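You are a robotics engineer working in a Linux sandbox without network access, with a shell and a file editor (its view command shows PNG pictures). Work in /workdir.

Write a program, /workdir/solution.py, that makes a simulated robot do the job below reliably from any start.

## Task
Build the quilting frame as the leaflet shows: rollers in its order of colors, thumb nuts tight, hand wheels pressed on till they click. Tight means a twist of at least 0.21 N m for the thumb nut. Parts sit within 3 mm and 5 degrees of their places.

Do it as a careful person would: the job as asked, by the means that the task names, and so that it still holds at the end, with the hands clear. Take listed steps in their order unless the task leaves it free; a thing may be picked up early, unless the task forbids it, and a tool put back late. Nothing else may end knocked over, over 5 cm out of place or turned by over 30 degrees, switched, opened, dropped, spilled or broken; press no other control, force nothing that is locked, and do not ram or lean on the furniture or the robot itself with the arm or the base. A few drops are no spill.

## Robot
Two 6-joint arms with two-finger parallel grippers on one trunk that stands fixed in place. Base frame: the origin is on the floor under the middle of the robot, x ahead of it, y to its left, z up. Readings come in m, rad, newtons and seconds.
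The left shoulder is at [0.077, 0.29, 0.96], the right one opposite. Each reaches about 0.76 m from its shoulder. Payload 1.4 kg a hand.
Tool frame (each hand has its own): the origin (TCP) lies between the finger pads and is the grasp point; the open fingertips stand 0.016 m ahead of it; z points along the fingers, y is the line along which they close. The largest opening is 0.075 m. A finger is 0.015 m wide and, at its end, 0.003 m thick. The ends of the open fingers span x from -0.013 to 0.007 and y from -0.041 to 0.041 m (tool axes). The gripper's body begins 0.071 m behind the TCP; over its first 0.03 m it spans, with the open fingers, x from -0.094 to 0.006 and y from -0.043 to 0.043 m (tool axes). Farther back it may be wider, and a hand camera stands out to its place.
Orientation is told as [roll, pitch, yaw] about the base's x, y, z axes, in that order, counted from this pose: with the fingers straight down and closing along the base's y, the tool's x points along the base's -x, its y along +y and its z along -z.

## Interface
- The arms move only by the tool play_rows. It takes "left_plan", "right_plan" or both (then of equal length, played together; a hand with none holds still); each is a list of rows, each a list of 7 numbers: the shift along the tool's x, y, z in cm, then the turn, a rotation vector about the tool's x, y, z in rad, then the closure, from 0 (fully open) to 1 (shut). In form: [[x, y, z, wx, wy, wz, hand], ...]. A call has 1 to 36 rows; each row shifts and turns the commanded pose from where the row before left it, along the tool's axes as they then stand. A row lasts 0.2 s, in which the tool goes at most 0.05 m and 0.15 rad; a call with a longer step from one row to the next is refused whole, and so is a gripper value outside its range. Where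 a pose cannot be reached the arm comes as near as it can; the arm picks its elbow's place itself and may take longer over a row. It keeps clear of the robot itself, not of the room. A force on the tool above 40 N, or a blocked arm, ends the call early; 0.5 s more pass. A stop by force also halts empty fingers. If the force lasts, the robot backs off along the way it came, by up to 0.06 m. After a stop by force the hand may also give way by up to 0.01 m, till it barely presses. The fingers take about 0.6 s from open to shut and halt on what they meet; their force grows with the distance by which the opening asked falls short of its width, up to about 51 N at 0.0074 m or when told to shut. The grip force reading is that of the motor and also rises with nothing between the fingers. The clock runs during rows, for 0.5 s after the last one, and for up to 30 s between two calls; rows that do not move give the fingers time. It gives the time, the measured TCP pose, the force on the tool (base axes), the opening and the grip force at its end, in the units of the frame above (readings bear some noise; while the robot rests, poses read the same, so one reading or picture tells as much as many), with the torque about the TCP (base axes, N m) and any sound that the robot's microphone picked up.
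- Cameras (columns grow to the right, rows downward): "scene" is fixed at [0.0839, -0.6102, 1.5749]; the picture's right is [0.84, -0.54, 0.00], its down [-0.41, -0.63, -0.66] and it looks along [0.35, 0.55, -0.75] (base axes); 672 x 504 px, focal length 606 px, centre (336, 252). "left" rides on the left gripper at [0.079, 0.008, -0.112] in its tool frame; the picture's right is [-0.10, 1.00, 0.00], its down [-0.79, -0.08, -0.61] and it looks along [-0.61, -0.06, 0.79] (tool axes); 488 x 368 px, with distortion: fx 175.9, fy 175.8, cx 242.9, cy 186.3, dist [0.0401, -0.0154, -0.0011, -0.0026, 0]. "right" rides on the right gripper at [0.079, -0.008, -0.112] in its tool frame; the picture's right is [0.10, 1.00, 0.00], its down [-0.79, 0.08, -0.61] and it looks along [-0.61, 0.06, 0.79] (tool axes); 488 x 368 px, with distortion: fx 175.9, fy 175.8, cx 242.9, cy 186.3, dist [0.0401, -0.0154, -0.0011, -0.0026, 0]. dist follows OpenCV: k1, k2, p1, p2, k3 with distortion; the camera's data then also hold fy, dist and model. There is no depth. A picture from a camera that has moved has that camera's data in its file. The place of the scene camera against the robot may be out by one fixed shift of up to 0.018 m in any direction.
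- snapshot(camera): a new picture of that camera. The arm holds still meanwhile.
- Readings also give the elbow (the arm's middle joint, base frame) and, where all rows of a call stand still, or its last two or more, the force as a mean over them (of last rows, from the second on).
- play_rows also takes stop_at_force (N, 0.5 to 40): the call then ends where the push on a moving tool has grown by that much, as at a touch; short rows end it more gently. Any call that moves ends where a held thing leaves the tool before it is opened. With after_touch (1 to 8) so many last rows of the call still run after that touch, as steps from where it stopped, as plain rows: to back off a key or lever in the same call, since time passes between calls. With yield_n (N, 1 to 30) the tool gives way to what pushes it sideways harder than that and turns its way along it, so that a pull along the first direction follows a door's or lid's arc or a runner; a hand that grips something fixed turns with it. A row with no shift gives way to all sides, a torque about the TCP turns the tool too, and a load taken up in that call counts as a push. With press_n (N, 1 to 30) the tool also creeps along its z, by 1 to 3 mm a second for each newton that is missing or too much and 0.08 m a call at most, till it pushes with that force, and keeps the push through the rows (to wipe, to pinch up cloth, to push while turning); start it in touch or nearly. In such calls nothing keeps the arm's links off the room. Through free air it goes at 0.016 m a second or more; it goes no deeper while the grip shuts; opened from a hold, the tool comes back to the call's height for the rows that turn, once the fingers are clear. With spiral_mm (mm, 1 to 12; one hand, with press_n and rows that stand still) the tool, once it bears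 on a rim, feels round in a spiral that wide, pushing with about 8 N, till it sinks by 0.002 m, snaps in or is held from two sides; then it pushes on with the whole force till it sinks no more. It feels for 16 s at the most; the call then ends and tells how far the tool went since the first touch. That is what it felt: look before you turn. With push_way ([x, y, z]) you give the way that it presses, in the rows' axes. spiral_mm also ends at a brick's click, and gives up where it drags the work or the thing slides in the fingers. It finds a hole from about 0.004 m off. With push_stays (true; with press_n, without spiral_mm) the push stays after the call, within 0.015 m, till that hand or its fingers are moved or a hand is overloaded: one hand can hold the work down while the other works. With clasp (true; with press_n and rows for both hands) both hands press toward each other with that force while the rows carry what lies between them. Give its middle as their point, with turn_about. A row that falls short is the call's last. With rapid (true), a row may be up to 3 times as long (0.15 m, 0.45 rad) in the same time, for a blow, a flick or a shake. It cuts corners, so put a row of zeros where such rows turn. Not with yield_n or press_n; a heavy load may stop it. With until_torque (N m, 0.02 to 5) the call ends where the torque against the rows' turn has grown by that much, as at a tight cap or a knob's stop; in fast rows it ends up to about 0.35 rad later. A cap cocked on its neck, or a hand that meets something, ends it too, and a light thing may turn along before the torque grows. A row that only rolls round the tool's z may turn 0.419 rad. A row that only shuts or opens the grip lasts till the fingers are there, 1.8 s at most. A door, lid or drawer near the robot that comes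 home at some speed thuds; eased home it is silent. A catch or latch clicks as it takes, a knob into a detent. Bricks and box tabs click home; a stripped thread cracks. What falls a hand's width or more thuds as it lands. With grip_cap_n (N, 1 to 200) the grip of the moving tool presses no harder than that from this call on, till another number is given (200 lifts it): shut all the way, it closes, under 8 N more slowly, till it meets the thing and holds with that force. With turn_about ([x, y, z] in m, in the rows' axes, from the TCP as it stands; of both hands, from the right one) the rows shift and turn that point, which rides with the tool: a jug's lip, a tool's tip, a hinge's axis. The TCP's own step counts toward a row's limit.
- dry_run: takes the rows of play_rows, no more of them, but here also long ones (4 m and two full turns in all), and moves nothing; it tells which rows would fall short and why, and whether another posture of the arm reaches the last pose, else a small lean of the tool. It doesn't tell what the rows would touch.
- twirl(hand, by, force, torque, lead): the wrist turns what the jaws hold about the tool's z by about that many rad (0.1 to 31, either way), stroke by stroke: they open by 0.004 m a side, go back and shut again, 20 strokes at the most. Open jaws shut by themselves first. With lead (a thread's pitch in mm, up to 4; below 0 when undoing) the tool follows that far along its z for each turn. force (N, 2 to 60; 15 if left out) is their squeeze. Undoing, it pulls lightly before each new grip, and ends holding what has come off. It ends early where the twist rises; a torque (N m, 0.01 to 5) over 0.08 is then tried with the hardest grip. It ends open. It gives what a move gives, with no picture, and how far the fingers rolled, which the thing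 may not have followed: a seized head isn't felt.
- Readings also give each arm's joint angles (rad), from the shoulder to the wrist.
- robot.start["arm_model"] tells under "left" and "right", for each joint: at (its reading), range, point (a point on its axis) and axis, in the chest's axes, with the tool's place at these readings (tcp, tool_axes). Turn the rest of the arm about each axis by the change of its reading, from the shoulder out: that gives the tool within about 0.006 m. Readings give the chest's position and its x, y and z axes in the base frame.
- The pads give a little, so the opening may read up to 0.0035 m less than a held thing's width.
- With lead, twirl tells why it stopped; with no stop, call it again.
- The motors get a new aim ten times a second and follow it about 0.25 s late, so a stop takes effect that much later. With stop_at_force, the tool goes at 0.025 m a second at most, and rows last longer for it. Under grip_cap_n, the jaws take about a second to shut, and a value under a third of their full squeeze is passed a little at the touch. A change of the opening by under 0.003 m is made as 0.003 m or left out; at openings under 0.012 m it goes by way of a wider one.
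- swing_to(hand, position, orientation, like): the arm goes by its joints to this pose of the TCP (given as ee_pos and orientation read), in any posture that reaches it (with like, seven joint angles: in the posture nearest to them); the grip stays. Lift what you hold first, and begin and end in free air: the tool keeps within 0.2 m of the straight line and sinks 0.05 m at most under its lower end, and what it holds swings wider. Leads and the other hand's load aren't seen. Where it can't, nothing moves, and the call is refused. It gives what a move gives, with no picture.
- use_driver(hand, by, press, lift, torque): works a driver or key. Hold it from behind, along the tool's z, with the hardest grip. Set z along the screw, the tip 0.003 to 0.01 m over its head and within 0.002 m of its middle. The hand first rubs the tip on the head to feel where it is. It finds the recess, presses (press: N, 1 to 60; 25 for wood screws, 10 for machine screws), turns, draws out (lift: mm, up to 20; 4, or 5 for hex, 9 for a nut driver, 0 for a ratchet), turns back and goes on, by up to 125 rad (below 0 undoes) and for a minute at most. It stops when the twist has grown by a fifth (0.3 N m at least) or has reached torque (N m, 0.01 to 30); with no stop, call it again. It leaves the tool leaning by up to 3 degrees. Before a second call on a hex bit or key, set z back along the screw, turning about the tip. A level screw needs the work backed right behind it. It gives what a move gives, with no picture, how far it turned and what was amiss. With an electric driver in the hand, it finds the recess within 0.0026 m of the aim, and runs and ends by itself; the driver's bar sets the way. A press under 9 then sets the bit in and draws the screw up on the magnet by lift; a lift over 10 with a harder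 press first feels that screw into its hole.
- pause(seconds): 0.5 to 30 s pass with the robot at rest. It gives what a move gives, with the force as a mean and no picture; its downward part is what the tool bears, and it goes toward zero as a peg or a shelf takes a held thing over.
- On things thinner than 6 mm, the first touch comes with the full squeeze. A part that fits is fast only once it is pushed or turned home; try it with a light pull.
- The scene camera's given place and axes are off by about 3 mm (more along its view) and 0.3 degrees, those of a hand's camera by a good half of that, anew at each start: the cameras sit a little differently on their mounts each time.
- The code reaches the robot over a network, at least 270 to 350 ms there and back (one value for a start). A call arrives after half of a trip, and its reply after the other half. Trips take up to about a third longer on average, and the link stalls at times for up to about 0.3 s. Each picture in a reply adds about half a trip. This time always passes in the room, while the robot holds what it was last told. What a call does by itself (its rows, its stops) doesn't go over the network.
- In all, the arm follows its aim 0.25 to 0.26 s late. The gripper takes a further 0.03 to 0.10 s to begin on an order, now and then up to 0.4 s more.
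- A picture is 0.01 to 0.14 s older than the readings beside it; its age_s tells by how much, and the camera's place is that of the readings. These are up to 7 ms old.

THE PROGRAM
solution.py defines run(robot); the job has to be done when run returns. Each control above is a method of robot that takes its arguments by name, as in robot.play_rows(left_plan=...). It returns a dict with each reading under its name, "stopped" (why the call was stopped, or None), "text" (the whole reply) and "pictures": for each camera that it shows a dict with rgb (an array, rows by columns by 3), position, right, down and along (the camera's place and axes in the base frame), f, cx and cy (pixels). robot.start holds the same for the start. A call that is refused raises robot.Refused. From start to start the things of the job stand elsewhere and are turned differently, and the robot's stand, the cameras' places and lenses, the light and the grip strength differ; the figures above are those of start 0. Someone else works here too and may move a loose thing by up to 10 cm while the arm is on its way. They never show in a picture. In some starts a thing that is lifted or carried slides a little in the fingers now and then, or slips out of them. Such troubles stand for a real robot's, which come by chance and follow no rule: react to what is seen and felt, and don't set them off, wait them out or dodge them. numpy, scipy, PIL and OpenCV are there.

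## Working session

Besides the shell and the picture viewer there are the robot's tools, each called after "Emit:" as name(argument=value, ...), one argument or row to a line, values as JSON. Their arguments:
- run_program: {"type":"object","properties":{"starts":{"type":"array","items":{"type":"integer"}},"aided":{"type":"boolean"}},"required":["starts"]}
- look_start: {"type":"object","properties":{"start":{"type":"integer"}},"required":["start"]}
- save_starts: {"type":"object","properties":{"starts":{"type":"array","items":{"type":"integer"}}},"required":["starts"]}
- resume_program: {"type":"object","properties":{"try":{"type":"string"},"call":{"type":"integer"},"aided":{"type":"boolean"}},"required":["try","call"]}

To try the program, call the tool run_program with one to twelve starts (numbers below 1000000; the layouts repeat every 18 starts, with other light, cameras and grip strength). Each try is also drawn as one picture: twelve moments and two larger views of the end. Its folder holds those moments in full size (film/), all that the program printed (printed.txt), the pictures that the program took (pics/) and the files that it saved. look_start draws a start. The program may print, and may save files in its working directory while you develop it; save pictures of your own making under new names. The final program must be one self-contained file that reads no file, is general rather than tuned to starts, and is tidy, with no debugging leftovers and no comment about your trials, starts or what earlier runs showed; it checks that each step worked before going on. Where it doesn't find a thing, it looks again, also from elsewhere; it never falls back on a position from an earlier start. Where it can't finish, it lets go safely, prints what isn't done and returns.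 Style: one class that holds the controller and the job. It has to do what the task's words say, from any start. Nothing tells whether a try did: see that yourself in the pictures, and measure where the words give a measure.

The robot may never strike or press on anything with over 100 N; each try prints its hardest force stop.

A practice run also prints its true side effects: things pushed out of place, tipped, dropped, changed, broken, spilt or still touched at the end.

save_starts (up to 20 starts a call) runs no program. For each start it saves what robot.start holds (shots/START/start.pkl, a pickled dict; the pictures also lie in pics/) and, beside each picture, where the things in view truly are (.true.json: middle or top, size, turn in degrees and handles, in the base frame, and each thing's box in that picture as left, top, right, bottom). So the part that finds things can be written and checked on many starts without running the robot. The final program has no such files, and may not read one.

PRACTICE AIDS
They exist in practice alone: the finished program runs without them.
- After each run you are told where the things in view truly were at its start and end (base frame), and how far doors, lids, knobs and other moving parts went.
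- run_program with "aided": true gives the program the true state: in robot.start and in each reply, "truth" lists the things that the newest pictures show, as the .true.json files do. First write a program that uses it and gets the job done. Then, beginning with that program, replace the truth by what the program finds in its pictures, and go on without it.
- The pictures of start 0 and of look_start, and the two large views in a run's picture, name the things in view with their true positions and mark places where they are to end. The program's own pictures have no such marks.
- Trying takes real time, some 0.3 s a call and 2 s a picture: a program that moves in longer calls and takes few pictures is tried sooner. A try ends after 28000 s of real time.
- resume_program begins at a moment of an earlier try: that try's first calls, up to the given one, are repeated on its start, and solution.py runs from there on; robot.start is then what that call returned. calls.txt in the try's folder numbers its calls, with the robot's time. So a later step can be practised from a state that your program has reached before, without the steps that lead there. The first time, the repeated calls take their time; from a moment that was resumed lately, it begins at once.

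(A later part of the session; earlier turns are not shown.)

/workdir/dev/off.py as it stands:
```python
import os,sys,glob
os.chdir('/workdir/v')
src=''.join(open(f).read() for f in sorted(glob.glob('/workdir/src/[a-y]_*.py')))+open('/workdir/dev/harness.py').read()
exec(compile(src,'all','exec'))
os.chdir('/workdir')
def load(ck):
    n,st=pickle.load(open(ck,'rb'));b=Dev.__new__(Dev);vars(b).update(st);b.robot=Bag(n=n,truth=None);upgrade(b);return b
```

```bash
cd /workdir; cat src/f_motion.py; cat src/e_belief.py
```

```text
    # ------------------------------------------------------------ moving the arms

    def set_angles(self, arm, reading):
        angles = posture(arm.foot, reading)
        arm.play = np.clip(arm.play - (angles - arm.angles), -BACKLASH, BACKLASH)
        arm.angles = angles

    def note(self, reply):
        """Takes in the readings of a reply; after a stop or a pose out of reach, the command is near the reading."""
        self.reply, self.heard = reply, self.heard + str(reply.get("heard", ""))
        self.halt = reply["stopped"] or next((key for key in reply if "hand out of reach" in key), "")
        for arm in self.arms.values():
            reading = self.reading(arm)
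            self.set_angles(arm, reading)
            arm.opening = reply[arm.name + "_opening"]
            if self.halt:
                arm.command, arm.trips = reading, 0

    def angles_for(self, arm, T, straightest=-np.pi):
        """What the joints must read for the tool to truly stand at these poses."""
        true = posture(arm.root.T, T @ inv(arm.tool.T), straightest)
        return true - self.bend(arm, true)

    def play(self, courses, pace=0.04, still=0, **options):
        """Runs arms together through equally many postures; a course is (arm, postures) or has closures too."""
        ways = [[arm.command, *links(arm.foot, np.asarray(postures))[-1]] for arm, postures, *_ in courses]
        limits = (pace, (0.42 if options.get("rapid") else 0.14) * min(1, pace / 0.02))
        sizes = [[norm(gap(B, A).reshape(2, 3)) / limits for A, B in zip(way, way[1:])] for way in ways]
        counts = np.ceil(np.max(sizes, (0, 2))).clip(1).astype(int)
        plans = {}
        for (arm, postures, *closures), way in zip(courses, ways):
            closures = closures[0] if closures else [arm.closure] * len(postures)
            poses = np.concatenate([[way[0]]] + [between(A, B, n) for A, B, n in zip(way, way[1:], counts)])
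            steps = inv(poses[:-1]) @ poses[1:]
            turns = Rotation.from_matrix(steps[:, :3, :3]).as_rotvec()
            rows = np.c_[100 * steps[:, :3, 3], turns, np.repeat(closures, counts)].tolist()
            arm.command, arm.closure = way[-1], float(closures[-1])
            plans[arm.name + "_plan"] = rows + [[0.0] * 6 + [arm.closure]] * still
        for first in range(0, counts.sum() + still, 36):
            self.note(self.robot.play_rows(**{key: rows[first:first + 36] for key, rows in plans.items()}, **options))
            if self.halt:
                return False
        return True

    def steer(self, arm, T, learning=0.1):
        """One slow step to the pose, commanded ahead by what the joints' friction holds back.

        The sticky wrist joints are left alone where they are nearly right; the others make up for them.
        Of what the step misses, the share called learning is added to later commands.
        """
        start, point = arm.angles, self.reading(arm)[:3, 3]
        need = self.angles_for(arm, T) - start
        moves = np.array([levers(arm.foot, start, point, way) for way in np.eye(3)])
        idle = need[3:] * (np.abs(need[3:]) < 0.006)
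        need += np.r_[np.linalg.solve(moves[:, :3], moves[:, 3:] @ idle), -idle]
        share = np.clip(np.abs(need) / 0.004, 0, 1)
        lead = np.clip(posture(arm.foot, arm.command) - start - arm.bias, -FRICTION, FRICTION)
        lead += share * (np.sign(need) * FRICTION - lead)
        if not self.play([(arm, [start + need + lead + arm.bias])], pace=0.002, still=2):
            raise Trouble(f"the {arm.name} hand did not get through: {self.halt}")
        arm.bias = np.clip(arm.bias + learning * share * (start + need - arm.angles), -0.02, 0.02)

    def straight(self, moves, pace):
        """The courses that take each arm's tool along a straight line to its pose."""
        count = int(max(norm(gap(T, self.pose(arm.tool))[:3]) for arm, T in moves) / pace) + 1
        ways = [(arm, self.angles_for(arm, between(self.pose(arm.tool), T, count), -1.03)) for arm, T in moves]
        return [(arm, (way + arm.bias).clip(*limits(arm))) for arm, way in ways]

    def glide(self, arm, T, pace=0.02):
        self.run_free(self.straight([(arm, T)], pace), 1.2 * pace)

    def strain(self, arm, point, force, torque=0):
        """How far the joints must be commanded ahead for the hand to exert a force at a point, and a torque."""
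        return levers(arm.root.T, arm.angles + self.bend(arm, arm.angles), point, force, torque) / STIFFNESS

    def relax(self, arms):
        """Takes the strain off the arms: they are told to be where they are."""
        self.play([(arm, [arm.angles]) for arm in arms], pace=0.012, still=1)

    def set_jaws(self, openings, **options):
        """Opens or shuts each hand to its width and waits for the fingers."""
        self.play([(arm, [posture(arm.foot, arm.command)], [np.clip(1 - width / STROKE, 0, 1)])
                   for arm, width in openings], still=2, **options)

    def obstacles(self, without=(), arms=()):
        skipped = [*without, *(arm.held for arm in self.arms.values())]
        bodies = [(self.pose(t), SHAPES[t.kind]) for t in self.present() if not any(t is s for s in skipped)]
        bodies += [(self.table.T, self.table.fence), (np.eye(4), TRUNK)]
        for arm in arms:
            joints = links(arm.root.T, arm.angles + arm.joints.T)
            bodies += [(joints[-1], PALM + LENS)] + [(joints[i], solids) for i, solids in LIMBS.items()]
        return bodies

    def other(self, arm):
        return self.arms[ARMS[arm.name == ARMS[0]]]

    def load(self, arm):
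        """The surface of what the arm holds, in the tool's frame."""
        if arm.held is None:
            return np.zeros((0, 4))
        points = apply(arm.held.T, SKINS[arm.held.kind])
        return np.c_[points, np.full(len(points), 0.008)]

    def route(self, arm, T, opening):
        """Postures from here to the pose: the plain swing of the joints, or the first detour that is free."""
        start, end = arm.angles + self.bend(arm, arm.angles), posture(arm.root.T, T @ inv(arm.tool.T))
        plain = links(arm.root.T, np.linspace(start, end, 12))[-1]
        length = norm(np.diff(plain[:, :3, 3], axis=0)).sum() + 0.2 * np.abs(end - start).max()
        count = int(length / 0.03) + 2
        plain = links(arm.root.T, np.linspace(start, end, count))[-1]
        inward = unit((arm.root.T[:3, 3] - plain[:, :3, 3]) * (1, 1, 0))
        ease = np.sin(np.linspace(0, np.pi, count))[:, None] ** 0.7
        bodies, load, best = self.obstacles(arms=[self.other(arm)]), self.load(arm), (-9, None)
        low, high = limits(arm) + arm.joints.T + [[0.02], [-0.02]]
        for level, drawn, aside in DETOURS:
            middle = plain.copy()
            middle[:, 2, 3] = np.maximum(middle[:, 2, 3], TABLE + level)
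            middle[:, :3, 3] += ease * (drawn * inward + aside * np.cross(inward, UP))
            rise, sink = (int(abs(middle[i, 2, 3] - plain[i, 2, 3]) / 0.03) + 1 for i in (0, -1))
            way = np.concatenate([[plain[0]], between(plain[0], middle[0], rise), middle[1:],
                                  between(middle[-1], plain[-1], sink)])
            way = posture(arm.root.T, way, min(start[2], end[2], -0.85)).clip(low, high)
            way = way[np.r_[True, norm(np.diff(way, axis=0)) > 1e-4]]
            fine = (np.repeat(way, 2, 0)[1:] + np.repeat(way, 2, 0)[:-1]) / 2
            free = room(arm.root.T, fine, opening, bodies, load, extra=0.008)
            gone = np.r_[0, norm(np.diff(links(arm.root.T, fine)[-1][:, :3, 3], axis=0)).cumsum()] / 0.2
            wanted = np.minimum(np.minimum(free[0] + gone, free[-1] + gone[-1] - gone) - 0.05, 1)
            merit = min(1, 1 + np.min((free - wanted) / wanted.clip(0.3)))
            best = max(best, (merit - 0.3 * (level + drawn + abs(aside)), way), key=lambda option: option[0])
            if merit == 1:
                break
        if best[0] < 0.3:
            raise NoWay(f"the {arm.name} arm finds no free way")
        return best[1] - self.bend(arm, best[1])

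    def run_free(self, courses, pace):
        """Runs courses through free air; where the arms then come to rest tells what they are commanded to."""
        rests = []
        for arm, postures, *_ in courses:
            rests.append(arm.angles)
            for angles in postures:
                rests[-1] = np.clip(rests[-1], angles - FRICTION, angles + FRICTION)
        if not self.play(courses, pace, still=3):
            raise Trouble(f"an arm did not get through: {self.halt}")
        for (arm, *_), rest in zip(courses, rests):
            arm.trips, arm.bias = arm.trips + 1, np.zeros(6)
            drift = gap(self.reading(arm), links(arm.foot, rest)[-1])
            arm.command = nudge(arm.command, drift * (1 if norm(drift[:3]) > 0.008 else max(1 / arm.trips, 0.2)))

    def travel(self, arm, T, opening=None):
        """Goes through free space to the pose, the fingers meanwhile taking the opening."""
        closure = arm.closure if opening is None else np.clip(1 - opening / STROKE, 0, 1)
        way = self.route(arm, T, max(arm.opening, opening or 0))
        arm.way_out = None
        self.run_free([(arm, way, [arm.closure] * (len(way) // 2) + [closure] * (len(way) - len(way) // 2))], 0.045)

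    def withdraw(self, arms):
        """Draws the hands straight back out of the work, the way they came."""
        moves = [(arm, shift(*arm.way_out) @ self.pose(arm.tool)) for arm in arms if arm.way_out is not None]
        for _ in range(2):
            if any(norm(gap(T, self.pose(arm.tool))[:3]) > 0.009 for arm, T in moves):
                self.run_free(self.straight(moves, 0.015), 0.018)
        for arm in arms:
            arm.way_out = None

    def parking(self, arm):
        """The pose in which a hand is out of the way, in front of its shoulder."""
        return pointing((*arm.foot[:2, 3] + 0.22 * self.table.T[:2, X], TABLE + 0.24), heading(self.table.T), 15 * DEG)

    def park(self, arm):
        if norm(gap(self.parking(arm), self.pose(arm.tool))[:3]) > 0.03:
            self.travel(arm, self.parking(arm))

    def snap(self, arm=None):
        """A picture from an arm's camera or the fixed one, with the robot's state when it was taken."""
        name = arm.name if arm else "scene"
        view = make_view(self.robot.snapshot(camera=name)["pictures"][name])
        if arm:
            self.set_angles(arm, view.T @ inv(arm.mount))
        view.arm, view.camera = arm, arm.lens if arm else self.scene
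        view.state = [(a.angles, a.play, a.opening) for a in self.arms.values()]
        view.T, view.shares = self.pose(view.camera), None
        return view

    @contextmanager
    def as_in(self, view):
        """For a while, the arms count as standing where they stood when the picture was taken."""
        def swap(states):
            before = [(arm.angles, arm.play, arm.opening) for arm in self.arms.values()]
            for arm, state in zip(self.arms.values(), states):
                arm.angles, arm.play, arm.opening = state
            return before

        now = swap(view.state)
        try:
            yield
        finally:
            swap(now)

    def study(self, view, least=0.35):
        with self.as_in(view):
            self.forget_slack(view)
            self.absorb(view, least)
        return view

    def look(self, arm=None):
        return self.study(self.snap(arm))
# ---------------------------------------------------------------- the builder

SLACK = spread(0.7, 0.15)
WOBBLE = np.array([0.06, 0.12, 0.06, 0.06, 0.06, 0.06]) * DEG
RESTING = np.array([1, 1, 0.02, 0.02, 0.02, 1])


class Trouble(Exception):
    """A step did not work out."""


class NoWay(Trouble):
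    """There is no free path to a pose."""


class Builder:
    def __init__(self, robot):
        self.robot = robot
        self.reply = robot.start
        self.rng = np.random.default_rng(0)
        self.cov = np.zeros((0, 0))
        self.nodes, self.things = [], []
        self.table = self.base = self.home = None
        self.stages, self.heard, self.halt = [], "", ""
        self.scene = self.add_node(make_view(robot.start["pictures"]["scene"]).T, None, spread(11, 0.3))
        self.arms = {name: self.add_arm(name) for name in ARMS}
        self.untaught = self.remember()

    # ------------------------------------------------------------ what is believed to be where

    def add_node(self, T, parent, sigma, **more):
        """A pose that the filter estimates, given in the frame of its parent."""
        n = len(self.cov)
        self.cov = np.pad(self.cov, (0, 6))
        self.cov[n:, n:] = np.diag(sigma ** 2)
        self.nodes.append(Bag(T=T, parent=parent, at=slice(n, n + 6), arm=None))
        vars(self.nodes[-1]).update(more)
        return self.nodes[-1]

    def add_arm(self, name):
        """The chain from an arm's foot to its camera; the joints' node holds their offsets in place of a pose."""
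        arm = Bag(name=name, foot=shift(*self.reply["chest position"]) @ SHOULDER[name], play=np.zeros(6), held=None)
        reading = self.reading(arm)
        arm.angles = arm.seen_at = posture(arm.foot, reading)
        arm.command, arm.bias, arm.trips, arm.opening, arm.closure = reading, np.zeros(6), 0, STROKE, 0.0
        arm.way_out, arm.grasp, arm.flops = None, None, []
        arm.mount = inv(reading) @ make_view(self.reply["pictures"][name]).T
        arm.root = self.add_node(arm.foot, None, spread((9, 5, 5), 0.8))
        arm.joints = self.add_node(np.zeros(6), arm.root, np.array([0.7, 1, 0.7, 2.6, 1.5, 1.2]) * DEG, arm=arm)
        arm.tool = self.add_node(np.eye(4), arm.joints, SLACK)
        arm.lens = self.add_node(arm.mount, arm.tool, spread((1.6, 1.3, 2), 0.2))
        return arm

    def add_thing(self, kind, T, sigma):
        self.things.append(self.add_node(T, None, sigma, kind=kind, lost=True, seat=None))
        return self.things[-1]

    def all_of(self, *kinds):
        return [thing for thing in self.things if thing.kind in kinds]

    def present(self):
        """The things whose places are known."""
        return [thing for thing in self.things if not (thing.lost or thing.parent is self.base and self.base.lost)]

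    def reading(self, arm):
        R = Rotation.from_euler("xyz", self.reply[arm.name + "_orientation"]).as_matrix()
        return frame(R, self.reply[arm.name + "_ee_pos"]) @ DOWN

    def bend(self, arm, angles):
        """What the joints truly stand at, less what they read."""
        return arm.joints.T + arm.play + droop(arm.foot, angles)

    def chain(self, node):
        """A node's pose in the world, and the twist that each entry of the filter's state gives it."""
        if node is None:
            return np.eye(4), np.zeros((6, len(self.cov)))
        above, effect = self.chain(node.parent)
        if node.arm:
            *joints, T = links(above, node.arm.angles + self.bend(node.arm, node.arm.angles))
            axes = np.array([F[:3, k] for F, k in zip(joints, JOINT_AXES)])
            effect[:, node.at] = np.c_[np.cross([F[:3, 3] for F in joints], axes), axes].T
        else:
            T, R = above @ node.T, above[:3, :3]
            effect[:, node.at] = np.block([[R, np.cross(T[:3, 3], R.T).T], [0 * R, R]])
        return T, effect

    def pose(self, node):
        if node is None:
            return np.eye(4)
        if node.arm:
            return links(self.pose(node.parent), node.arm.angles + self.bend(node.arm, node.arm.angles))[-1]
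        return self.pose(node.parent) @ node.T

    def loosen(self, node, sigma):
        """Adds doubt to a pose, along its parent's axes."""
        self.cov[node.at, node.at] += np.diag(sigma ** 2)

    def attach(self, node, parent, sigma, T=None):
        """Hands a thing to a new parent, where it is or at the world pose T, and forgets how well that was known."""
        node.T = inv(self.pose(parent)) @ (self.pose(node) if T is None else T)
        node.parent = parent
        self.cov[node.at] = self.cov[:, node.at] = 0
        self.loosen(node, sigma)

    def correct(self, before, change):
        for node, T in zip(self.nodes, before):
            node.T = T + change[node.at] if node.arm else nudge(T, change[node.at])

    def remember(self):
        return [node.T for node in self.nodes], self.cov.copy()

    def restore(self, poses, cov):
        self.correct(poses, np.zeros(len(cov)))
        self.cov = cov

    def forget_slack(self, view):
        """An arm's local error fades as it moves away from where the last picture measured it, and its gears shift."""
        arm = view.arm
        if arm is None:
            return
        kept = np.exp(-norm(arm.angles - arm.seen_at) / 0.5)
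        arm.tool.T = nudge(np.eye(4), kept * gap(arm.tool.T, np.eye(4)))
        self.cov[arm.tool.at] *= kept
        self.cov[:, arm.tool.at] *= kept
        self.loosen(arm.tool, SLACK * np.sqrt(1.3 - kept ** 2))
        _, effect = self.chain(arm.tool)
        shifts = np.linalg.solve(effect[:, arm.tool.at], effect[:, arm.joints.at]) * WOBBLE * (kept < 0.999)
        self.cov[arm.tool.at, arm.tool.at] += shifts @ shifts.T
        arm.seen_at = arm.angles

    def screens(self, camera):
        """The shelf and the robot, which only hide things from a camera."""
        bodies = [(self.table.T, self.table.fence[:1])] if self.table else []
        for arm in self.arms.values():
            T = self.pose(arm.tool)
            bodies += [(T, PALM)] + [(T @ shift(0, side * arm.opening / 2, 0), FINGERS[side]) for side in FINGERS]
            if camera is not arm.lens:
                joints = links(arm.root.T, arm.angles + arm.joints.T)
                bodies += [(T, LENS)] + [(joints[i], solids) for i, solids in LIMBS.items()]
        return bodies

    def bodies_in(self, view, things):
        """All that a picture may show, these things first."""
        view.T = self.pose(view.camera)
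        others = [thing for thing in self.things if not thing.lost and not any(thing is t for t in things)]
        bodies = [(self.pose(thing), SHAPES[thing.kind]) for thing in things + others]
        return bodies + self.screens(view.camera) + [(self.table.T, self.table.backdrop)]

    def edges_in(self, view, things):
        return visible_edges(view, self.bodies_in(view, things), len(things))

    def painted(self, view, thing):
        """The share of the pixels where a thing should be that show its paint, not that behind it; a half if few tell."""
        bodies = self.bodies_in(view, [thing])
        corners = project(view, apply(bodies[0][0], SKINS[thing.kind]))
        low, high = np.clip([corners.min(0) - 10, corners.max(0) + 10], 0, view.size - 1).astype(int)
        columns, rows = np.mgrid[low[0]:high[0] + 1, low[1]:high[1] + 1].reshape(2, -1)
        ways, tones = rays(view, np.c_[columns, rows]), view.tone[rows, columns]
        (_, body, paint, _), (_, _, behind, _) = (cast(view.T[:3, 3], ways, bodies[first:]) for first in (0, 1))
        own, other = ((tones - TONES[paints]) * (0.5, 1, 1) for paints in (paint, behind))
        tint = np.median(np.vstack([other[(body != 0) & np.isfinite(other[:, 0])], np.zeros(3)]), 0)
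        telling = (body == 0) & (norm(own - other) > 0.2)
        return (np.sum(norm(own - tint)[telling] < norm(other - tint)[telling]) + 10) / (telling.sum() + 20)

    def linearize(self, view, things, edges):
        """Places the edges; returns the twist against the camera that the state gives each thing."""
        view.T, moved = self.chain(view.camera)
        poses, effects = zip(*map(self.chain, things))
        place_edges(view, edges, np.array(poses))
        return np.vstack([effect - moved for effect in effects])

    def fit(self, view, things, least):
        """Lays the things' outlines on the picture and, if they match well enough, takes the result in."""
        before, change = [node.T for node in self.nodes], np.zeros(len(self.cov))
        edges = self.edges_in(view, things)
        for thing in things:
            thing.shown = thing.match = thing.ends = 0
        for scale in (1, 0.3, 0, 0, 0):
            if edges.weight.sum() < 4:
                self.correct(before, 0 * change)
                return False
            effect = self.linearize(view, things, edges)
            lever = np.zeros((len(edges.owner), len(things), 6))
            lever[np.arange(len(lever)), edges.owner] = edges.lever
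            lever = lever.reshape(len(lever), -1)
            link = self.cov @ effect.T
            prior = effect @ link
            if scale:
                sizes, modes = np.linalg.eig(prior @ (lever.T * edges.weight) @ lever / edges.weight.sum())
                order = [i for i in np.argsort(-sizes.real)[:7] if sizes[i].real * scale ** 2 > 0.25]
                if not order or sizes[order[0]].real * scale ** 2 < 0.8:
                    continue
                pull = (lever.T * edges.weight) @ lever @ modes[:, order].real
                moves = scale * link @ pull / np.sqrt(np.sum(pull * (prior @ pull), 0))
                change = change + moves @ search(view, edges, lever @ effect @ moves, self.rng)
                self.correct(before, change)
                edges = self.edges_in(view, things)
                continue
            offset, trust = locate(view, edges, 2)
            aim, rest = offset + lever @ effect @ change, offset
            for width in (1, 0.5, 0.4):
                weight = edges.weight * trust / (1 + (rest / width) ** 2) ** 2 / 0.6 ** 2
                info = (lever.T * weight) @ lever
                gain = link @ np.linalg.inv(np.eye(len(info)) + info @ prior)
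                change = gain @ (lever.T * weight) @ aim
                rest = aim - lever @ effect @ change
            self.correct(before, change)
        good = edges.weight * np.minimum(2 * trust, 1) / (1 + (rest / 0.8) ** 4)
        for i, thing in enumerate(things):
            thing.shown = edges.weight[edges.owner == i].sum()
            thing.match = good[edges.owner == i].sum() / max(thing.shown, 1e-9)
            ends = (edges.owner == i) & (np.abs(edges.local[:, 0]) > 0.107)
            thing.ends = np.sum(good[ends] - 0.5 * edges.weight[ends])
        getattr(view, 'edges', []).append((edges, rest))  # DEV
        if good.sum() < least * edges.weight.sum():
            self.correct(before, 0 * change)
            return False
        self.cov = self.cov - gain @ info @ link.T
        self.cov = (self.cov + self.cov.T) / 2
        return True

    def doubt(self, thing):
        """How far off, roughly, the ends of a thing may be against its parent."""
        return np.sqrt(np.diag(self.cov)[thing.at] @ np.repeat([1, SIZES[thing.kind] ** 2], 3))

    def absorb(self, view, least):
        """Fits the well-known things together, which settles the camera, and then each doubtful one."""
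        view.edges = []  # DEV
        things = sorted(self.present(), key=lambda thing: -SIZES[thing.kind])
        sure = [thing for thing in things if self.doubt(thing) < 3 * MM]
        for thing in sure:
            self.loosen(thing, spread(0.06, 0.02) * RESTING)
        doubtful = [thing for thing in things if not any(thing is t for t in sure)]
        if sure:
            self.fit(view, sure, least)
        for thing in doubtful:
            self.fit(view, [thing], 0.45)
        view.T = self.pose(view.camera)
```

```bash
cd /workdir; cat src/b_shapes.py | sed -n 1,176p; cat src/i_job.py
```

```text
# ---------------------------------------------------------------- shapes

# The tone of each paint against the table's, and how widely it scatters.
PAINTS = {
    "table": ((0, 0, 0), (0.12, 0.03, 0.035)),
    "pine": ((0.01, 0.32, 0.58), (0.13, 0.04, 0.06)),
    "beech": ((-0.1, 0.475, 0.69), (0.17, 0.05, 0.09)),
    "walnut": ((-0.24, 0.44, 0.48), (0.11, 0.06, 0.09)),
    "tape": ((-0.04, 0.33, 1.5), (0.12, 0.06, 0.3)),
    "zinc": ((-0.05, 0.15, 0.25), (0.08, 0.05, 0.07)),
    "black": ((-0.37, 0.11, 0.13), (0.1, 0.05, 0.07)),
    "red": ((-0.27, 1.2, 0.68), (0.12, 0.22, 0.15)),
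    "orange": ((-0.28, 1.15, 2.0), (0.16, 0.22, 0.45)),
    "white": ((0.14, 0.15, 0.24), (0.09, 0.03, 0.045)),
    "blue": ((-0.26, -0.53, -0.6), (0.14, 0.14, 0.14)),
    "hole": ((-0.7, 0.55, 0.6), (0.15, 0.15, 0.25)),
    "steel": None, "unknown": None, "robot": None,
}
PAINT = {name: i for i, name in enumerate(PAINTS)}
INKS = {"orange": (-0.35, 0.77, 0.7), "white": (-0.09, 0.03, 0.09), "blue": (-0.42, -0.09, -0.27)}
COLORS = tuple(INKS)
ROUND = ("washer", "nut", "wheel")

BOARD_TOP, STUD_TOP = 0.018, 0.105
STUD_X, STUD_Y = 0.093, 0.1
CHEEK_HEIGHT, RAIL_HEIGHT, WASHER_HEIGHT, NUT_HEIGHT, WHEEL_HEIGHT = 0.055, 0.014, 0.002, 0.017, 0.018
HUB = 0.006
NOTCHES, NOTCH_DEPTH = (-0.058, 0, 0.058), 0.0125
JOURNAL, LONG_END, SHORT_END = 0.006, -0.125, 0.1122
SLOTS, CRADLE_AXIS, PLATE_TOP, RIB_TOP = (-0.052, 0, 0.052), 0.02, 0.005, 0.015
LEAFLET_WIDTH, LEAFLET_LENGTH, LEAFLET_LEAN = 0.42, 0.304, 30 * DEG
STRIPES, STRIPE_MIDDLE = np.array([0.031, 0.0487, 0.0665]), -0.1


def hull(corners, paint):
    """A convex solid, without outline."""
    corners = np.array(corners, float)
    shell = ConvexHull(corners)
    planes = shell.equations[np.unique(shell.equations.round(5), axis=0, return_index=True)[1]]
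    centre = (corners.min(0) + corners.max(0)) / 2
    return Bag(corners=corners, faces=corners[shell.simplices], planes=planes, paint=PAINT[paint], centre=centre,
               radius=norm(corners - centre).max(), lines=np.zeros((0, 7)), lathe=None)


def line(a, b):
    """Samples of a straight edge: place, direction and length of each."""
    length = norm(b - a)
    count = int(np.ceil(length / 0.002))
    t = (np.arange(count)[:, None] + 0.5) / count
    return np.c_[a + t * (b - a), np.tile(np.r_[(b - a) / length, length / count], (count, 1))]


def box(x, y, z, paint, T=np.eye(4)):
    corners = apply(T, list(itertools.product(x, y, z)))
    solid = hull(corners, paint)
    pairs = [(i, i | bit) for i in range(8) for bit in (1, 2, 4) if not i & bit and (z[1] - z[0] > MM or i & 1)]
    solid.lines = np.vstack([line(corners[i], corners[j]) for i, j in pairs])
    return solid


def lathe(profile, paint, T=np.eye(4), rims=(0, -1)):
    """A round solid about the z axis of T, from its (height, radius) pairs."""
    def ring(z, r, count):
        a = np.arange(count) * 2 * np.pi / count
        place, way = np.c_[r * np.cos(a), r * np.sin(a), z + 0 * a], np.c_[-np.sin(a), np.cos(a), 0 * a]
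        return np.c_[apply(T, place), way @ T[:3, :3].T, np.full(count, 2 * np.pi * r / count)]

    solid = hull(np.vstack([ring(z, r * 1.004, 24)[:, :3] for z, r in profile]), paint)
    solid.lines = np.vstack([solid.lines] + [ring(*profile[i], 48) for i in rims])
    solid.lathe = T, np.vstack([line(np.r_[a, 0], np.r_[b, 0]) for a, b in zip(profile, profile[1:])])
    return solid


def rod(low, high, radius, paint, T=np.eye(4)):
    return lathe([(low, radius), (high, radius)], paint, T)


def spot(radius, x, z, paint="hole"):
    """The mouth of a bore, as a painted disc."""
    solid = lathe([(z - 0.1 * MM, radius), (z + 0.03 * MM, radius)], paint, shift(x, 0, 0), rims=(1,))
    solid.lathe = None
    return solid


def both(half, middle=0):
    return middle - half, middle + half


def skin(solids, step):
    """Points all over the surface of the solids, about a step apart."""
    points = []
    for a, b, c in np.concatenate([solid.faces for solid in solids]):
        n = int(np.ceil(2 * norm(np.array([b - a, c - a, c - b])).max() / step))
        u, v = np.triu_indices(n + 1)
        points.append(a + u[:, None] / n * (b - a) + (n - v[:, None]) / n * (c - a))
    points = np.vstack(points)
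    corners = np.vstack([solid.corners for solid in solids if len(solid.corners) < 20] + [np.zeros((0, 3))])
    return np.vstack([corners, points[np.unique(np.rint(points / step), axis=0, return_index=True)[1]]])


def make_shapes():
    """The solids of each kind of thing. Long things lie along x; a roller's origin is on its axis."""
    stud = [(BOARD_TOP, 0.0029), (STUD_TOP - 0.0025, 0.0029), (STUD_TOP - 0.0006, 0.0022), (STUD_TOP + 0.0004, 0.0006)]
    teeth = np.r_[-0.108, np.ravel([both(0.0066, x) for x in NOTCHES]), 0.108].reshape(-1, 2)
    sill = CHEEK_HEIGHT - NOTCH_DEPTH
    axle = turn(Y, 90 * DEG)
    shapes = {
        "base": [box(both(0.1124), both(0.1248), (0.005, BOARD_TOP), "pine"),
                 box((-0.1067, -0.0907), both(0.08), (BOARD_TOP, BOARD_TOP + 0.2 * MM), "tape")]
        + [lathe(stud, "steel", shift(x, y, 0), rims=()) for x in both(STUD_X) for y in both(STUD_Y)],
        "cheek": [box(both(0.108), both(0.01), (0, sill), "beech")]
        + [box(x, both(0.01), (sill, CHEEK_HEIGHT), "beech") for x in teeth]
        + [spot(0.0038, x, CHEEK_HEIGHT) for x in both(STUD_X)],
        "rail": [box(both(0.108), both(0.01), (0, RAIL_HEIGHT), "walnut")]
        + [spot(0.0038, x, RAIL_HEIGHT) for x in both(STUD_X)],
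        "washer": [rod(0, WASHER_HEIGHT, 0.011, "zinc"), spot(0.0035, 0, WASHER_HEIGHT, "unknown")],
        "nut": [rod(0, HUB, 0.008, "black"), rod(HUB, NUT_HEIGHT, 0.0133, "black"),
                spot(0.0031, 0, NUT_HEIGHT), spot(0.0031, 0, 0)],
        "wheel": [rod(0, HUB, 0.011, "red"), lathe([(HUB, 0.0158), (0.0155, 0.0158), (WHEEL_HEIGHT, 0.0146)], "red"),
                  spot(0.0063, 0, 0, "unknown")],
        "cradle": [box(both(0.115), both(0.075), (0, PLATE_TOP), "pine")]
        + [box(both(0.005, x), both(0.075), (PLATE_TOP, 0.014), "pine") for x in both(0.1)]
        + [box(both(0.005, x), both(0.003, y), (0.014, 0.023), "pine")
           for x in both(0.1) for middle in SLOTS for y in both(0.01, middle)],
        "strip": [box(both(0.105), both(0.022), (0, PLATE_TOP), "pine"),
                  box(both(0.1), both(0.0025), (PLATE_TOP, RIB_TOP), "pine")],
        "leaflet": [box((0, 0.001), both(LEAFLET_WIDTH / 2), (0.003, LEAFLET_LENGTH), "white", turn(Y, LEAFLET_LEAN))],
    }
    for color in COLORS:
        shapes[color] = [rod(LONG_END, SHORT_END, JOURNAL, "pine", axle), rod(-0.0888, 0.0888, 0.0115, "pine", axle),
                         rod(-0.0797, 0.0797, 0.0125, color, axle)]
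    return shapes


def make_finger(side):
    """One finger with its slide, its pad in the plane y = 0."""
    tip = [(x, y, 0.016) for x in (-0.006, 0.007) for y in (0, 0.003)]
    knuckle = [(-0.026, 0, -0.017), (-0.02, 0.004, -0.017), (0.007, 0, -0.017), (0.007, 0.007, -0.017)]
    root = [(-0.094, 0, -0.06), (0.008, 0, -0.06), (0.009, 0.026, -0.058), (-0.094, 0.024, -0.06)]
    slide = list(itertools.product((-0.094, 0.005), (-0.02, 0.024), (-0.075, -0.06)))
    return [hull(np.array(part) * (1, side, 1), "robot") for part in (tip + knuckle, knuckle + root, slide)]


def resting(solids, roll):
    """The pose of a thing that lies on the table, rolled by this many degrees."""
    T = turn(X, roll * DEG)
    return shift(0, 0, -min(apply(T, solid.corners)[:, 2].min() for solid in solids)) @ T


ROLLS = {"cheek": (0, 90), "rail": (0, 90), "nut": (0, 48.5, 90, 180), "wheel": (0, 53, 90, 180)}
SHAPES = make_shapes()
SKINS = {kind: skin(solids, 0.006) for kind, solids in SHAPES.items() if kind != "leaflet"}
SIZES = {kind: max(norm(solid.corners[:, :2]).max() for solid in solids) for kind, solids in SHAPES.items()}
MARKS = {kind: solids[:1] for kind, solids in SHAPES.items()}
MARKS.update({color: SHAPES[color][2:] for color in COLORS}, base=SHAPES["base"][:2],
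             nut=SHAPES["nut"][1:2], wheel=SHAPES["wheel"][1:2],
             leaflet=[box((0.004, 0.03), both(LEAFLET_WIDTH / 2), (0.006, 0.01), "white")])
ROUGH = {kind: spread((4, 4, 4), 2 if size > 0.05 else 10) for kind, size in SIZES.items()}
ROUGH["leaflet"] = spread(22, 1.5)
LIES = {kind: [resting(solids, roll) for roll in ROLLS.get(kind, (0,))] for kind, solids in SHAPES.items()}
LIES.update(base=[np.eye(4)], leaflet=[np.eye(4)])
RESTS = {kind: [shift(0, 0, CRADLE_AXIS)] * (kind in COLORS) + [shift(0, 0, RIB_TOP)] * (kind == "washer") + poses
         for kind, poses in LIES.items()}
FINGERS = {side: make_finger(side) for side in (-1, 1)}
PALM = [box((-0.094, 0.006), both(0.043), (-0.088, -0.071), "robot"),
        rod(-0.2, -0.088, 0.03, "robot", shift(-0.044, 0, 0))]
LENS = [box(both(0.013), both(0.013, 0), (-0.026, 0), "robot", shift(0.079, 0, -0.112) @ turn(Y, -38 * DEG)),
        box((-0.02, 0.085), both(0.008), (-0.13, -0.117), "robot")]
TRUNK = [box((-0.2, 0.12), both(0.17), (0, 0.92), "robot")]
LIMBS = {1: [box(both(0.04), both(0.04), (-0.04, UPPER_ARM + 0.04), "robot")],
         2: [box((-0.04, 0.06), both(0.045), (-0.04, 0.09), "robot"),
             box((0.03, 0.28), both(0.035), (0.025, 0.095), "robot")],
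         3: [box((-0.033, 0.09), both(0.032), (-0.106, -0.04), "robot"),
             box(both(0.033), both(0.035), (-0.04, 0.033), "robot")]}



    # ------------------------------------------------------------ the survey

    def search_for(self, kind, views):
        """Looks in the pictures for the lost things of a kind, in their holder if they have one."""
        lost = [thing for thing in self.all_of(kind) if thing.lost]
        holder, extent, places = HOLDERS.get(kind, (None, None, ()))
        holders = [thing.T for thing in self.all_of(holder) if not thing.lost]
        if lost and kind == "cradle":
            self.find_cradle(lost[0], views)
        elif lost and holders:
            self.find(lost, views, [(RESTS[kind][0], (holders[0], extent))], [holders[0] @ T for T in places])
        elif lost and kind != "washer":
            self.find(lost, views, [(RESTS[kind][0], None)])

    def survey(self):
        """Finds the table and all that is on it, and learns the robot's errors on the way."""
        for group in INVENTORY:
            for kind, count in group.items():
                for _ in range(count):
                    self.add_thing(kind, np.eye(4), SLACK)
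        (self.base,), (leaflet,) = self.all_of("base"), self.all_of("leaflet")
        views = [self.snap()]
        self.find_table(views)
        for yaws in ((-20, 15, -20, 20, -15, 10), (20, -20, 20, -15, 25, -20, 30), (0, -40, 40, -40, 0)):
            views += [self.view_of(T[:3, 3], distance=0.22) for T in self.vacancies("washer")] + self.sweep(np.array(yaws) * DEG)
            for group in INVENTORY:
                for kind in group:
                    self.search_for(kind, views)
                self.calibrate(views)
            self.find_table(views)
            if not any(thing.lost for thing in self.things):
                break
        if self.base.lost or leaflet.lost:
            raise Trouble("the base or the leaflet is not to be found")
        self.home = self.pose(self.base)
        sheet = inv(self.table.T) @ leaflet.T @ shift(-0.004, 0, 0) @ turn(Y, LEAFLET_LEAN)
        self.table.fence[-1] = box((0, 0.1), both(LEAFLET_WIDTH / 2 + 0.01), (0, LEAFLET_LENGTH + 0.01), "unknown", sheet)
        self.table.backdrop.append(self.table.fence[-1])
        leaflet.lost = True
        self.stages = make_stages(self.read_leaflet(leaflet.T, views))

    def read_leaflet(self, T, views):
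        """The rollers' colors, from the tape on, as the leaflet's view from above shows them against its paper."""
        sheet, readings = T @ turn(Y, LEAFLET_LEAN - 90 * DEG), []
        for _ in range(4):
            for view, offset in itertools.product(views, np.arange(-8, 9, 2) * MM):
                pixels = plane_pixels(view, sheet, STRIPES + offset, STRIPE_MIDDLE + np.arange(-16, 80, 2) * MM)
                tones = cv2.remap(view.tone, pixels, None, cv2.INTER_LINEAR)
                inks = np.median(tones[:, :17], 1) - np.median(tones[:, 34:], (0, 1))
                readings += [(norm(inks - [INKS[color] for color in order]).max(), order)
                             for order in itertools.permutations(COLORS)]
            self.say("LEAFLET", sorted(readings)[0], min(r for r in readings if r[1] != min(readings)[1]))  # DEV
            if min(readings)[0] < 0.25:
                return min(readings)[1]
            views = [self.study(self.view_of(apply(T, (-0.05, STRIPE_MIDDLE, 0)), distance=0.25))]
        raise Trouble("the leaflet cannot be read")

    # ------------------------------------------------------------ drawing the frame into reach

    def loose(self, kind):
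        return [thing for thing in self.all_of(kind) if not thing.lost and thing.seat is None]

    def frame_parts(self):
        return [thing for thing in self.things if thing is self.base or thing.parent is self.base]

    def stands(self):
        """The poses to which the frame can slide without touching anything or leaving the table."""
        now = self.pose(self.base)
        rim = skin(SHAPES["base"][:1], 0.012)
        rim = rim[np.any(np.abs(rim[:, :2]) > (0.11, 0.122), 1)] + (0, 0, 0.01)
        bodies = [(shift(0, 0, 0.01) @ T, solids) for T, solids in self.obstacles(self.frame_parts())]
        least = min(0.012, clearance(apply(now, rim), bodies).min() - MM)
        middle = apply(inv(self.table.T), self.home[:3, 3])
        for x, y, yaw in itertools.product(np.arange(-0.09, 0.01, 0.015), (0.02, 0, -0.02, -0.04, -0.07, -0.1),
                                           (26, 18, 9, 0, -9, -18, -24)):
            T = self.table.T @ shift(*(middle + (x, y, 0))) @ turn(Z, yaw * DEG)
            points = apply(between(now, T, 7), rim)
            inside = apply(inv(self.table.T), points[-1])[:, 0].min() > self.table.near
            if inside and clearance(points.reshape(-1, 3), bodies).min() > least:
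                yield T

    def takings(self, fittings, without=()):
        """For each loose part that these fittings need, the merit of each arm's grasps on it."""
        return [(t.kind, np.array([self.rate(arm, t.kind, self.pose(t), bodies=self.obstacles([t, *without])).max(1)
                                   for arm in self.arms.values()]))
                for kind in dict.fromkeys(fitting.kind for fitting in fittings) for t in self.loose(kind)]

    def ease(self, fittings, stand, takings, bodies=None):
        """How easily the fittings get their parts, each the handiest one left, with the frame at this stand."""
        merits, takings = [], list(takings)
        for f in fittings:
            goal, rise = stand @ f.goal, stand[:3, :3] @ f.rise
            giving = [self.rate(arm, f.kind, goal, rise, RELEASE_GAP, bodies).max(1) for arm in self.arms.values()]
            ways = [np.max(np.minimum(np.maximum(taking, 0.4 * (kind == "wheel")), giving) - 0.5 * GRASPS[kind].cost)
                    if kind == f.kind else -9 for kind, taking in takings]
            merits.append(max(ways + [-1]))
            if merits[-1] > -1:
                takings.pop(np.argmax(ways))
            if f.kind == "nut":
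                turning = 2 * self.plan_strokes(stand @ f.seat, bodies).merit
                merits[-1] = turning if f.thing else min(3 * merits[-1], turning)
            if f.kind == "wheel":
                merits[-1] = min(merits[-1], self.plan_backing(self.arms["left"], stand, f, bodies)[0])
            bodies = bodies and bodies + [(stand @ f.seat, SHAPES[f.kind])]
        return (2 * min(merits) + np.mean(merits)) / 3

    def best_stand(self, fittings, favored):
        """Where the frame should stand for these fittings; the likeliest stands are rated again with all that is near."""
        takings, now, best = self.takings(fittings, self.frame_parts()), self.base.T, (-9, favored)
        tolls = [(0, favored)] + [(0.1 + norm(gap(T, favored) * (1, 1, 1, 0, 0, 0.2)), T) for T in self.stands()]
        hopes = [(self.ease(fittings, T, takings) - toll, toll, T) for toll, T in tolls]
        for hope, toll, T in sorted(hopes, key=lambda option: -option[0])[:60]:
            if hope > best[0] + 0.02:
                self.base.T = T
                merit = self.ease(fittings, T, self.takings(fittings), self.obstacles()) - toll
                best = max(best, (merit, T), key=lambda option: option[0])
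        self.base.T = now
        self.options = [best]  # DEV
        return best[1]

    def plan_slide(self, goal):
        """The parts and grasps by which to slide the frame: a hand on each side, or else one on the side that goes farther."""
        now = self.pose(self.base)
        sides = [max((t for t in self.all_of("cheek", "rail") if t.seat is not None and side * t.T[1, 3] > 0),
                     key=lambda t: t.T[2, 3]) for side in (1, -1)]
        farther = max(sides, key=lambda part: norm(gap(goal @ part.T, now @ part.T)[:3]))
        for holds in (zip(sides, self.arms.values()), [(farther, *self.arms.values())]):
            plans = [(part, self.plan_carry(part.kind, now @ part.T, goal @ part.T, HOVER * UP, self.obstacles([part]), arms, True))
                     for part, *arms in holds]
            if all(plan.merit > 0.2 for _, plan in plans):
                return plans
        return []

    def slide_frame(self, goal):
        """Takes the frame by its sides and slides it to the goal; the soft arms are led on by what they lag."""
        plans = self.plan_slide(goal)
        if not plans or norm(gap(goal, self.pose(self.base)) * (1, 1, 1, 0, 0, 0.15)) < 0.015:
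            return
        arms = [plan.arm for _, plan in plans]
        if len(arms) == 1:
            self.park(self.other(arms[0]))
        for part, plan in plans:
            self.reach_for(part, plan)
        self.set_jaws([(arm, 0) for arm in arms])
        start = now = self.pose(self.base)
        holds = [inv(now) @ self.pose(arm.tool) for arm in arms]
        aim = goal
        for _ in range(2):
            way = between(start, aim, int(norm(gap(aim, start) * (1, 1, 1, 0, 0, 0.15)) / 0.008) + 1)
            if not self.play([(arm, self.angles_for(arm, way @ hold)) for arm, hold in zip(arms, holds)], 0.012, 2):
                break
            lag = np.mean([gap(goal, self.pose(arm.tool) @ inv(hold)) for arm, hold in zip(arms, holds)], 0)
            start, aim = aim, nudge(aim, 0.8 * lag * (1, 1, 0, 0, 0, 1))
        self.relax(arms)
        moved = np.mean([gap(self.pose(arm.tool) @ inv(hold), now) for arm, hold in zip(arms, holds)], 0)
        self.attach(self.base, None, spread(3, 1.5) * RESTING, nudge(now, moved * (1, 1, 0, 0, 0, 1)))
        self.set_jaws([(arm, 0.02 + 2 * GRASP_GAP) for arm in arms])
        self.withdraw(arms)
        for arm in arms:
            self.check_frame(self.look(arm))
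```

```bash
cd /workdir; cat dev/q52.py; python3 dev/q52.py 032 2>&1 | head -120
```

```text
exec(open('/workdir/dev/off.py').read())
import re
for d in sorted(glob.glob('runs/%s*' % sys.argv[1])):
    rec = {r[0]: r[3] for r in pickle.load(open(d + '/rec.pkl', 'rb'))}; seq = []; seqs = []
    for l in open(d + '/log.txt'):
        m = re.match(r'\[(\d+) .*\] press (\d+) ', l)
        if m:
            if m[2] == '8': seq = []; seqs.append(seq)
            seq.append((int(m[1]), int(m[2])))
    for seq in seqs:
        rows = []
        for n, f in seq:
            tr = rec[n].get('truth') or []; get = lambda k: [t for t in tr if k in t['name']]
            if not get('base') or f > 52 or rec[n]['stopped']: continue
            B = inv(true_pose(get('base')[0])[1]); P = lambda k: [apply(B, t['centre']) * 1e3 for t in get(k)]
            tcp = np.array(rec[n]['right_ee_pos']); w = min(get('wheel'), key=lambda t: norm(t['centre'] - tcp), default=None)
            if w is None: continue
            W = apply(B, w['centre']) * 1e3; R = min(P('roller') + [np.full(3, np.nan)], key=lambda p: abs(p[0] - W[0]) if p[0] == p[0] else 999)
            side = lambda k, s: ([p[1] - W[0] * 0 for p in P(k) if p[1] * s > 0] + [np.nan])[0]
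            rows.append([W[0], W[0] - R[0], W[2] - R[2], R[1] - W[1], W[1], R[1] + 6.35, side('cheek', 1), side('rail', 1), side('cheek', -1), side('rail', -1)])
        if not rows: continue
        ok = any('snap' in str(rec[n].get('heard')) for n, f in seq); r = np.array(rows)
        a = np.nanmean(r[1:-1] if len(r) > 2 else r[:1], 0)
        _print(d[-3:], seq[0][0], 'OK ' if ok else 'NO ', seq[-1][1], 'x %.0f dx %.1f dz %.1f dist %.1f last %.1f | wheel %.1f roller %.1f | L cheek %.1f rail %.1f R cheek %.1f rail %.1f' % (*a[:4], r[-1][3], *a[4:]))
101 890 NO  84 x 59 dx 0.9 dz 0.0 dist 114.9 last 114.9 | wheel -119.9 roller 1.3 | L cheek 100.2 rail 100.7 R cheek -100.7 rail -101.0
101 953 NO  84 x 58 dx 0.4 dz -0.2 dist 115.0 last 115.4 | wheel -120.3 roller 1.0 | L cheek 100.3 rail 100.3 R cheek -101.0 rail -101.4
101 1020 NO  84 x 58 dx 0.3 dz -0.6 dist 114.7 last 114.5 | wheel -119.9 roller 1.1 | L cheek 100.4 rail 101.2 R cheek -100.8 rail -101.0
101 1102 OK  68 x 58 dx -0.6 dz -1.0 dist 114.7 last 114.5 | wheel -120.2 roller 0.9 | L cheek 100.4 rail 100.6 R cheek -100.7 rail -100.9
102 1066 OK  27 x 59 dx 0.5 dz 0.0 dist 115.0 last 114.0 | wheel -120.0 roller 1.3 | L cheek 101.0 rail 100.0 R cheek -99.0 rail -99.0
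102 1125 OK  27 x 2 dx 1.0 dz 0.5 dist 114.0 last 113.0 | wheel -120.0 roller 0.3 | L cheek 101.0 rail 100.0 R cheek -99.0 rail -99.0
102 1188 OK  40 x -55 dx 1.8 dz 0.6 dist 115.0 last 114.0 | wheel -121.0 roller 0.3 | L cheek 102.0 rail 100.0 R cheek -99.0 rail -99.0
108 1050 OK  36 x 59 dx 1.0 dz 0.0 dist 114.4 last 114.4 | wheel -119.4 roller 1.3 | L cheek 100.3 rail 101.3 R cheek -98.3 rail -100.2
108 1112 OK  40 x 2 dx 2.0 dz 0.2 dist 114.8 last 113.4 | wheel -119.8 roller 1.4 | L cheek 100.3 rail 101.3 R cheek -98.3 rail -100.2
108 1178 OK  32 x -57 dx 1.0 dz 0.3 dist 114.7 last 113.4 | wheel -121.3 roller -0.3 | L cheek 100.4 rail 100.4 R cheek -99.3 rail -100.2
t87 1125 OK  21 x 57 dx -2.0 dz 0.0 dist 115.0 last 114.0 | wheel -121.1 roller 0.3 | L cheek 99.0 rail 101.0 R cheek -100.0 rail -101.0
t87 1188 OK  27 x 1 dx 0.0 dz 0.5 dist 114.1 last 114.1 | wheel -120.1 roller 0.3 | L cheek 100.0 rail 101.0 R cheek -99.1 rail -101.0
t87 1250 OK  21 x -57 dx -0.0 dz 1.0 dist 115.1 last 114.1 | wheel -121.1 roller 0.3 | L cheek 99.0 rail 101.0 R cheek -100.1 rail -101.0
t88 1246 OK  36 x 57 dx -0.5 dz 0.2 dist 114.5 last 114.0 | wheel -121.5 roller -0.7 | L cheek 101.0 rail 99.0 R cheek -101.0 rail -100.0
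t88 1310 NO  84 x 1 dx 2.0 dz 1.0 dist 114.3 last 114.0 | wheel -119.0 roller 1.6 | L cheek 101.0 rail 99.0 R cheek -100.0 rail -100.0
t88 1371 NO  84 x 0 dx 1.8 dz 0.0 dist 115.1 last 115.0 | wheel -119.2 roller 2.3 | L cheek 101.0 rail 99.0 R cheek -100.1 rail -100.0
t88 1436 NO  84 x -2 dx 0.0 dz 0.0 dist 115.1 last 115.1 | wheel -120.1 roller 1.3 | L cheek 101.0 rail 99.0 R cheek -101.1 rail -100.1
t88 1503 NO  84 x -2 dx -1.0 dz 0.5 dist 115.5 last 114.1 | wheel -119.6 roller 2.2 | L cheek 101.0 rail 99.0 R cheek -100.1 rail -100.1
t88 1569 NO  84 x -1 dx 0.0 dz 0.0 dist 114.7 last 114.1 | wheel -119.7 roller 1.3 | L cheek 101.0 rail 99.0 R cheek -100.1 rail -100.1
t88 1632 NO  84 x -1 dx 0.0 dz 0.0 dist 115.1 last 115.1 | wheel -119.1 roller 2.3 | L cheek 101.0 rail 99.0 R cheek -100.1 rail -100.0
t88 1699 NO  84 x -1 dx 1.0 dz 0.0 dist 115.0 last 116.0 | wheel -120.1 roller 1.3 | L cheek 100.9 rail 98.3 R cheek -101.1 rail -100.5
t91 1089 NO  84 x 57 dx -1.2 dz 0.0 dist 115.2 last 115.2 | wheel -120.2 roller 1.4 | L cheek 101.2 rail 100.1 R cheek -100.2 rail -100.2
t91 1154 NO  84 x 58 dx -0.4 dz 0.5 dist 114.2 last 114.1 | wheel -119.1 roller 1.4 | L cheek 101.2 rail 100.1 R cheek -101.1 rail -100.2
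t91 1241 NO  84 x 58 dx -0.5 dz 0.0 dist 115.1 last 115.1 | wheel -120.1 roller 1.4 | L cheek 101.1 rail 100.0 R cheek -101.1 rail -100.1
t91 1303 NO  84 x 58 dx -1.1 dz 0.1 dist 115.1 last 115.1 | wheel -120.1 roller 1.4 | L cheek 101.1 rail 100.0 R cheek -100.1 rail -100.1
t91 1368 NO  84 x 59 dx 0.5 dz 0.0 dist 115.1 last 115.0 | wheel -119.0 roller 2.4 | L cheek 101.1 rail 100.0 R cheek -100.1 rail -99.5
t91 1451 NO  84 x 58 dx -1.1 dz 0.6 dist 118.0 last 115.0 | wheel -123.0 roller 1.4 | L cheek 101.0 rail 100.0 R cheek -100.0 rail -99.9
t91 1544 OK  84 x 58 dx -0.2 dz 0.0 dist 115.0 last 115.0 | wheel -120.0 roller 1.3 | L cheek 101.0 rail 100.0 R cheek -100.9 rail -100.0
t91 1616 OK  32 x 1 dx 0.0 dz 0.0 dist 114.3 last 114.0 | wheel -120.0 roller 0.7 | L cheek 101.0 rail 100.0 R cheek -100.0 rail -100.0
t93 1015 OK  40 x 58 dx -1.0 dz 0.2 dist 115.0 last 114.0 | wheel -122.0 roller -0.6 | L cheek 99.0 rail 98.0 R cheek -101.0 rail -101.0
t93 1080 OK  40 x 2 dx 1.0 dz 0.2 dist 114.8 last 114.0 | wheel -121.8 roller -0.6 | L cheek 99.0 rail 99.0 R cheek -101.0 rail -101.0
t93 1144 OK  32 x -58 dx 0.0 dz 0.0 dist 115.0 last 114.0 | wheel -122.0 roller -0.7 | L cheek 99.0 rail 98.0 R cheek -101.0 rail -102.0
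t94 1210 OK  21 x 56 dx -1.1 dz 1.0 dist 114.3 last 114.3 | wheel -121.3 roller -0.7 | L cheek 98.9 rail 98.9 R cheek -101.0 rail -100.0
t94 1269 OK  27 x -1 dx -1.1 dz 0.0 dist 114.3 last 113.3 | wheel -121.3 roller -0.7 | L cheek 98.9 rail 98.9 R cheek -101.0 rail -100.0
t94 1330 OK  32 x -58 dx 0.0 dz 0.0 dist 115.1 last 114.1 | wheel -121.2 roller 0.3 | L cheek 99.0 rail 98.9 R cheek -101.0 rail -100.0
t96 1164 OK  68 x 57 dx -1.0 dz 0.4 dist 114.5 last 114.5 | wheel -119.5 roller 1.4 | L cheek 101.4 rail 101.3 R cheek -99.5 rail -100.5
t96 1231 OK  68 x 0 dx 1.0 dz 0.1 dist 114.4 last 114.4 | wheel -119.4 roller 1.3 | L cheek 101.3 rail 101.3 R cheek -99.4 rail -100.4
t96 1300 OK  48 x -58 dx 0.6 dz 0.1 dist 114.8 last 114.4 | wheel -118.9 roller 2.2 | L cheek 101.3 rail 101.3 R cheek -98.4 rail -99.4
t97 1049 OK  48 x 58 dx 0.1 dz 0.0 dist 115.0 last 114.0 | wheel -119.0 roller 2.3 | L cheek 101.0 rail 100.1 R cheek -99.0 rail -100.0
t98 1098 OK  27 x 60 dx 0.0 dz 0.5 dist 115.3 last 114.3 | wheel -120.1 roller 1.5 | L cheek 100.2 rail 99.1 R cheek -99.1 rail -100.2
t98 1159 OK  32 x 0 dx -1.0 dz 0.0 dist 115.2 last 114.2 | wheel -120.1 roller 1.4 | L cheek 101.2 rail 100.1 R cheek -99.1 rail -99.2
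t98 1224 OK  32 x -59 dx -1.4 dz 0.7 dist 114.2 last 113.2 | wheel -120.3 roller 0.3 | L cheek 101.2 rail 100.1 R cheek -99.2 rail -99.2
t99 1140 OK  32 x 56 dx -1.7 dz 0.7 dist 114.4 last 114.1 | wheel -121.4 roller -0.6 | L cheek 101.0 rail 99.0 R cheek -99.0 rail -100.1
t99 1205 OK  40 x -0 dx -1.0 dz 0.0 dist 114.8 last 114.0 | wheel -121.0 roller 0.2 | L cheek 101.0 rail 99.0 R cheek -100.0 rail -101.0
t99 1271 OK  32 x -58 dx -1.0 dz 0.0 dist 114.7 last 114.0 | wheel -120.7 roller 0.4 | L cheek 101.0 rail 99.0 R cheek -100.0 rail -101.0
```

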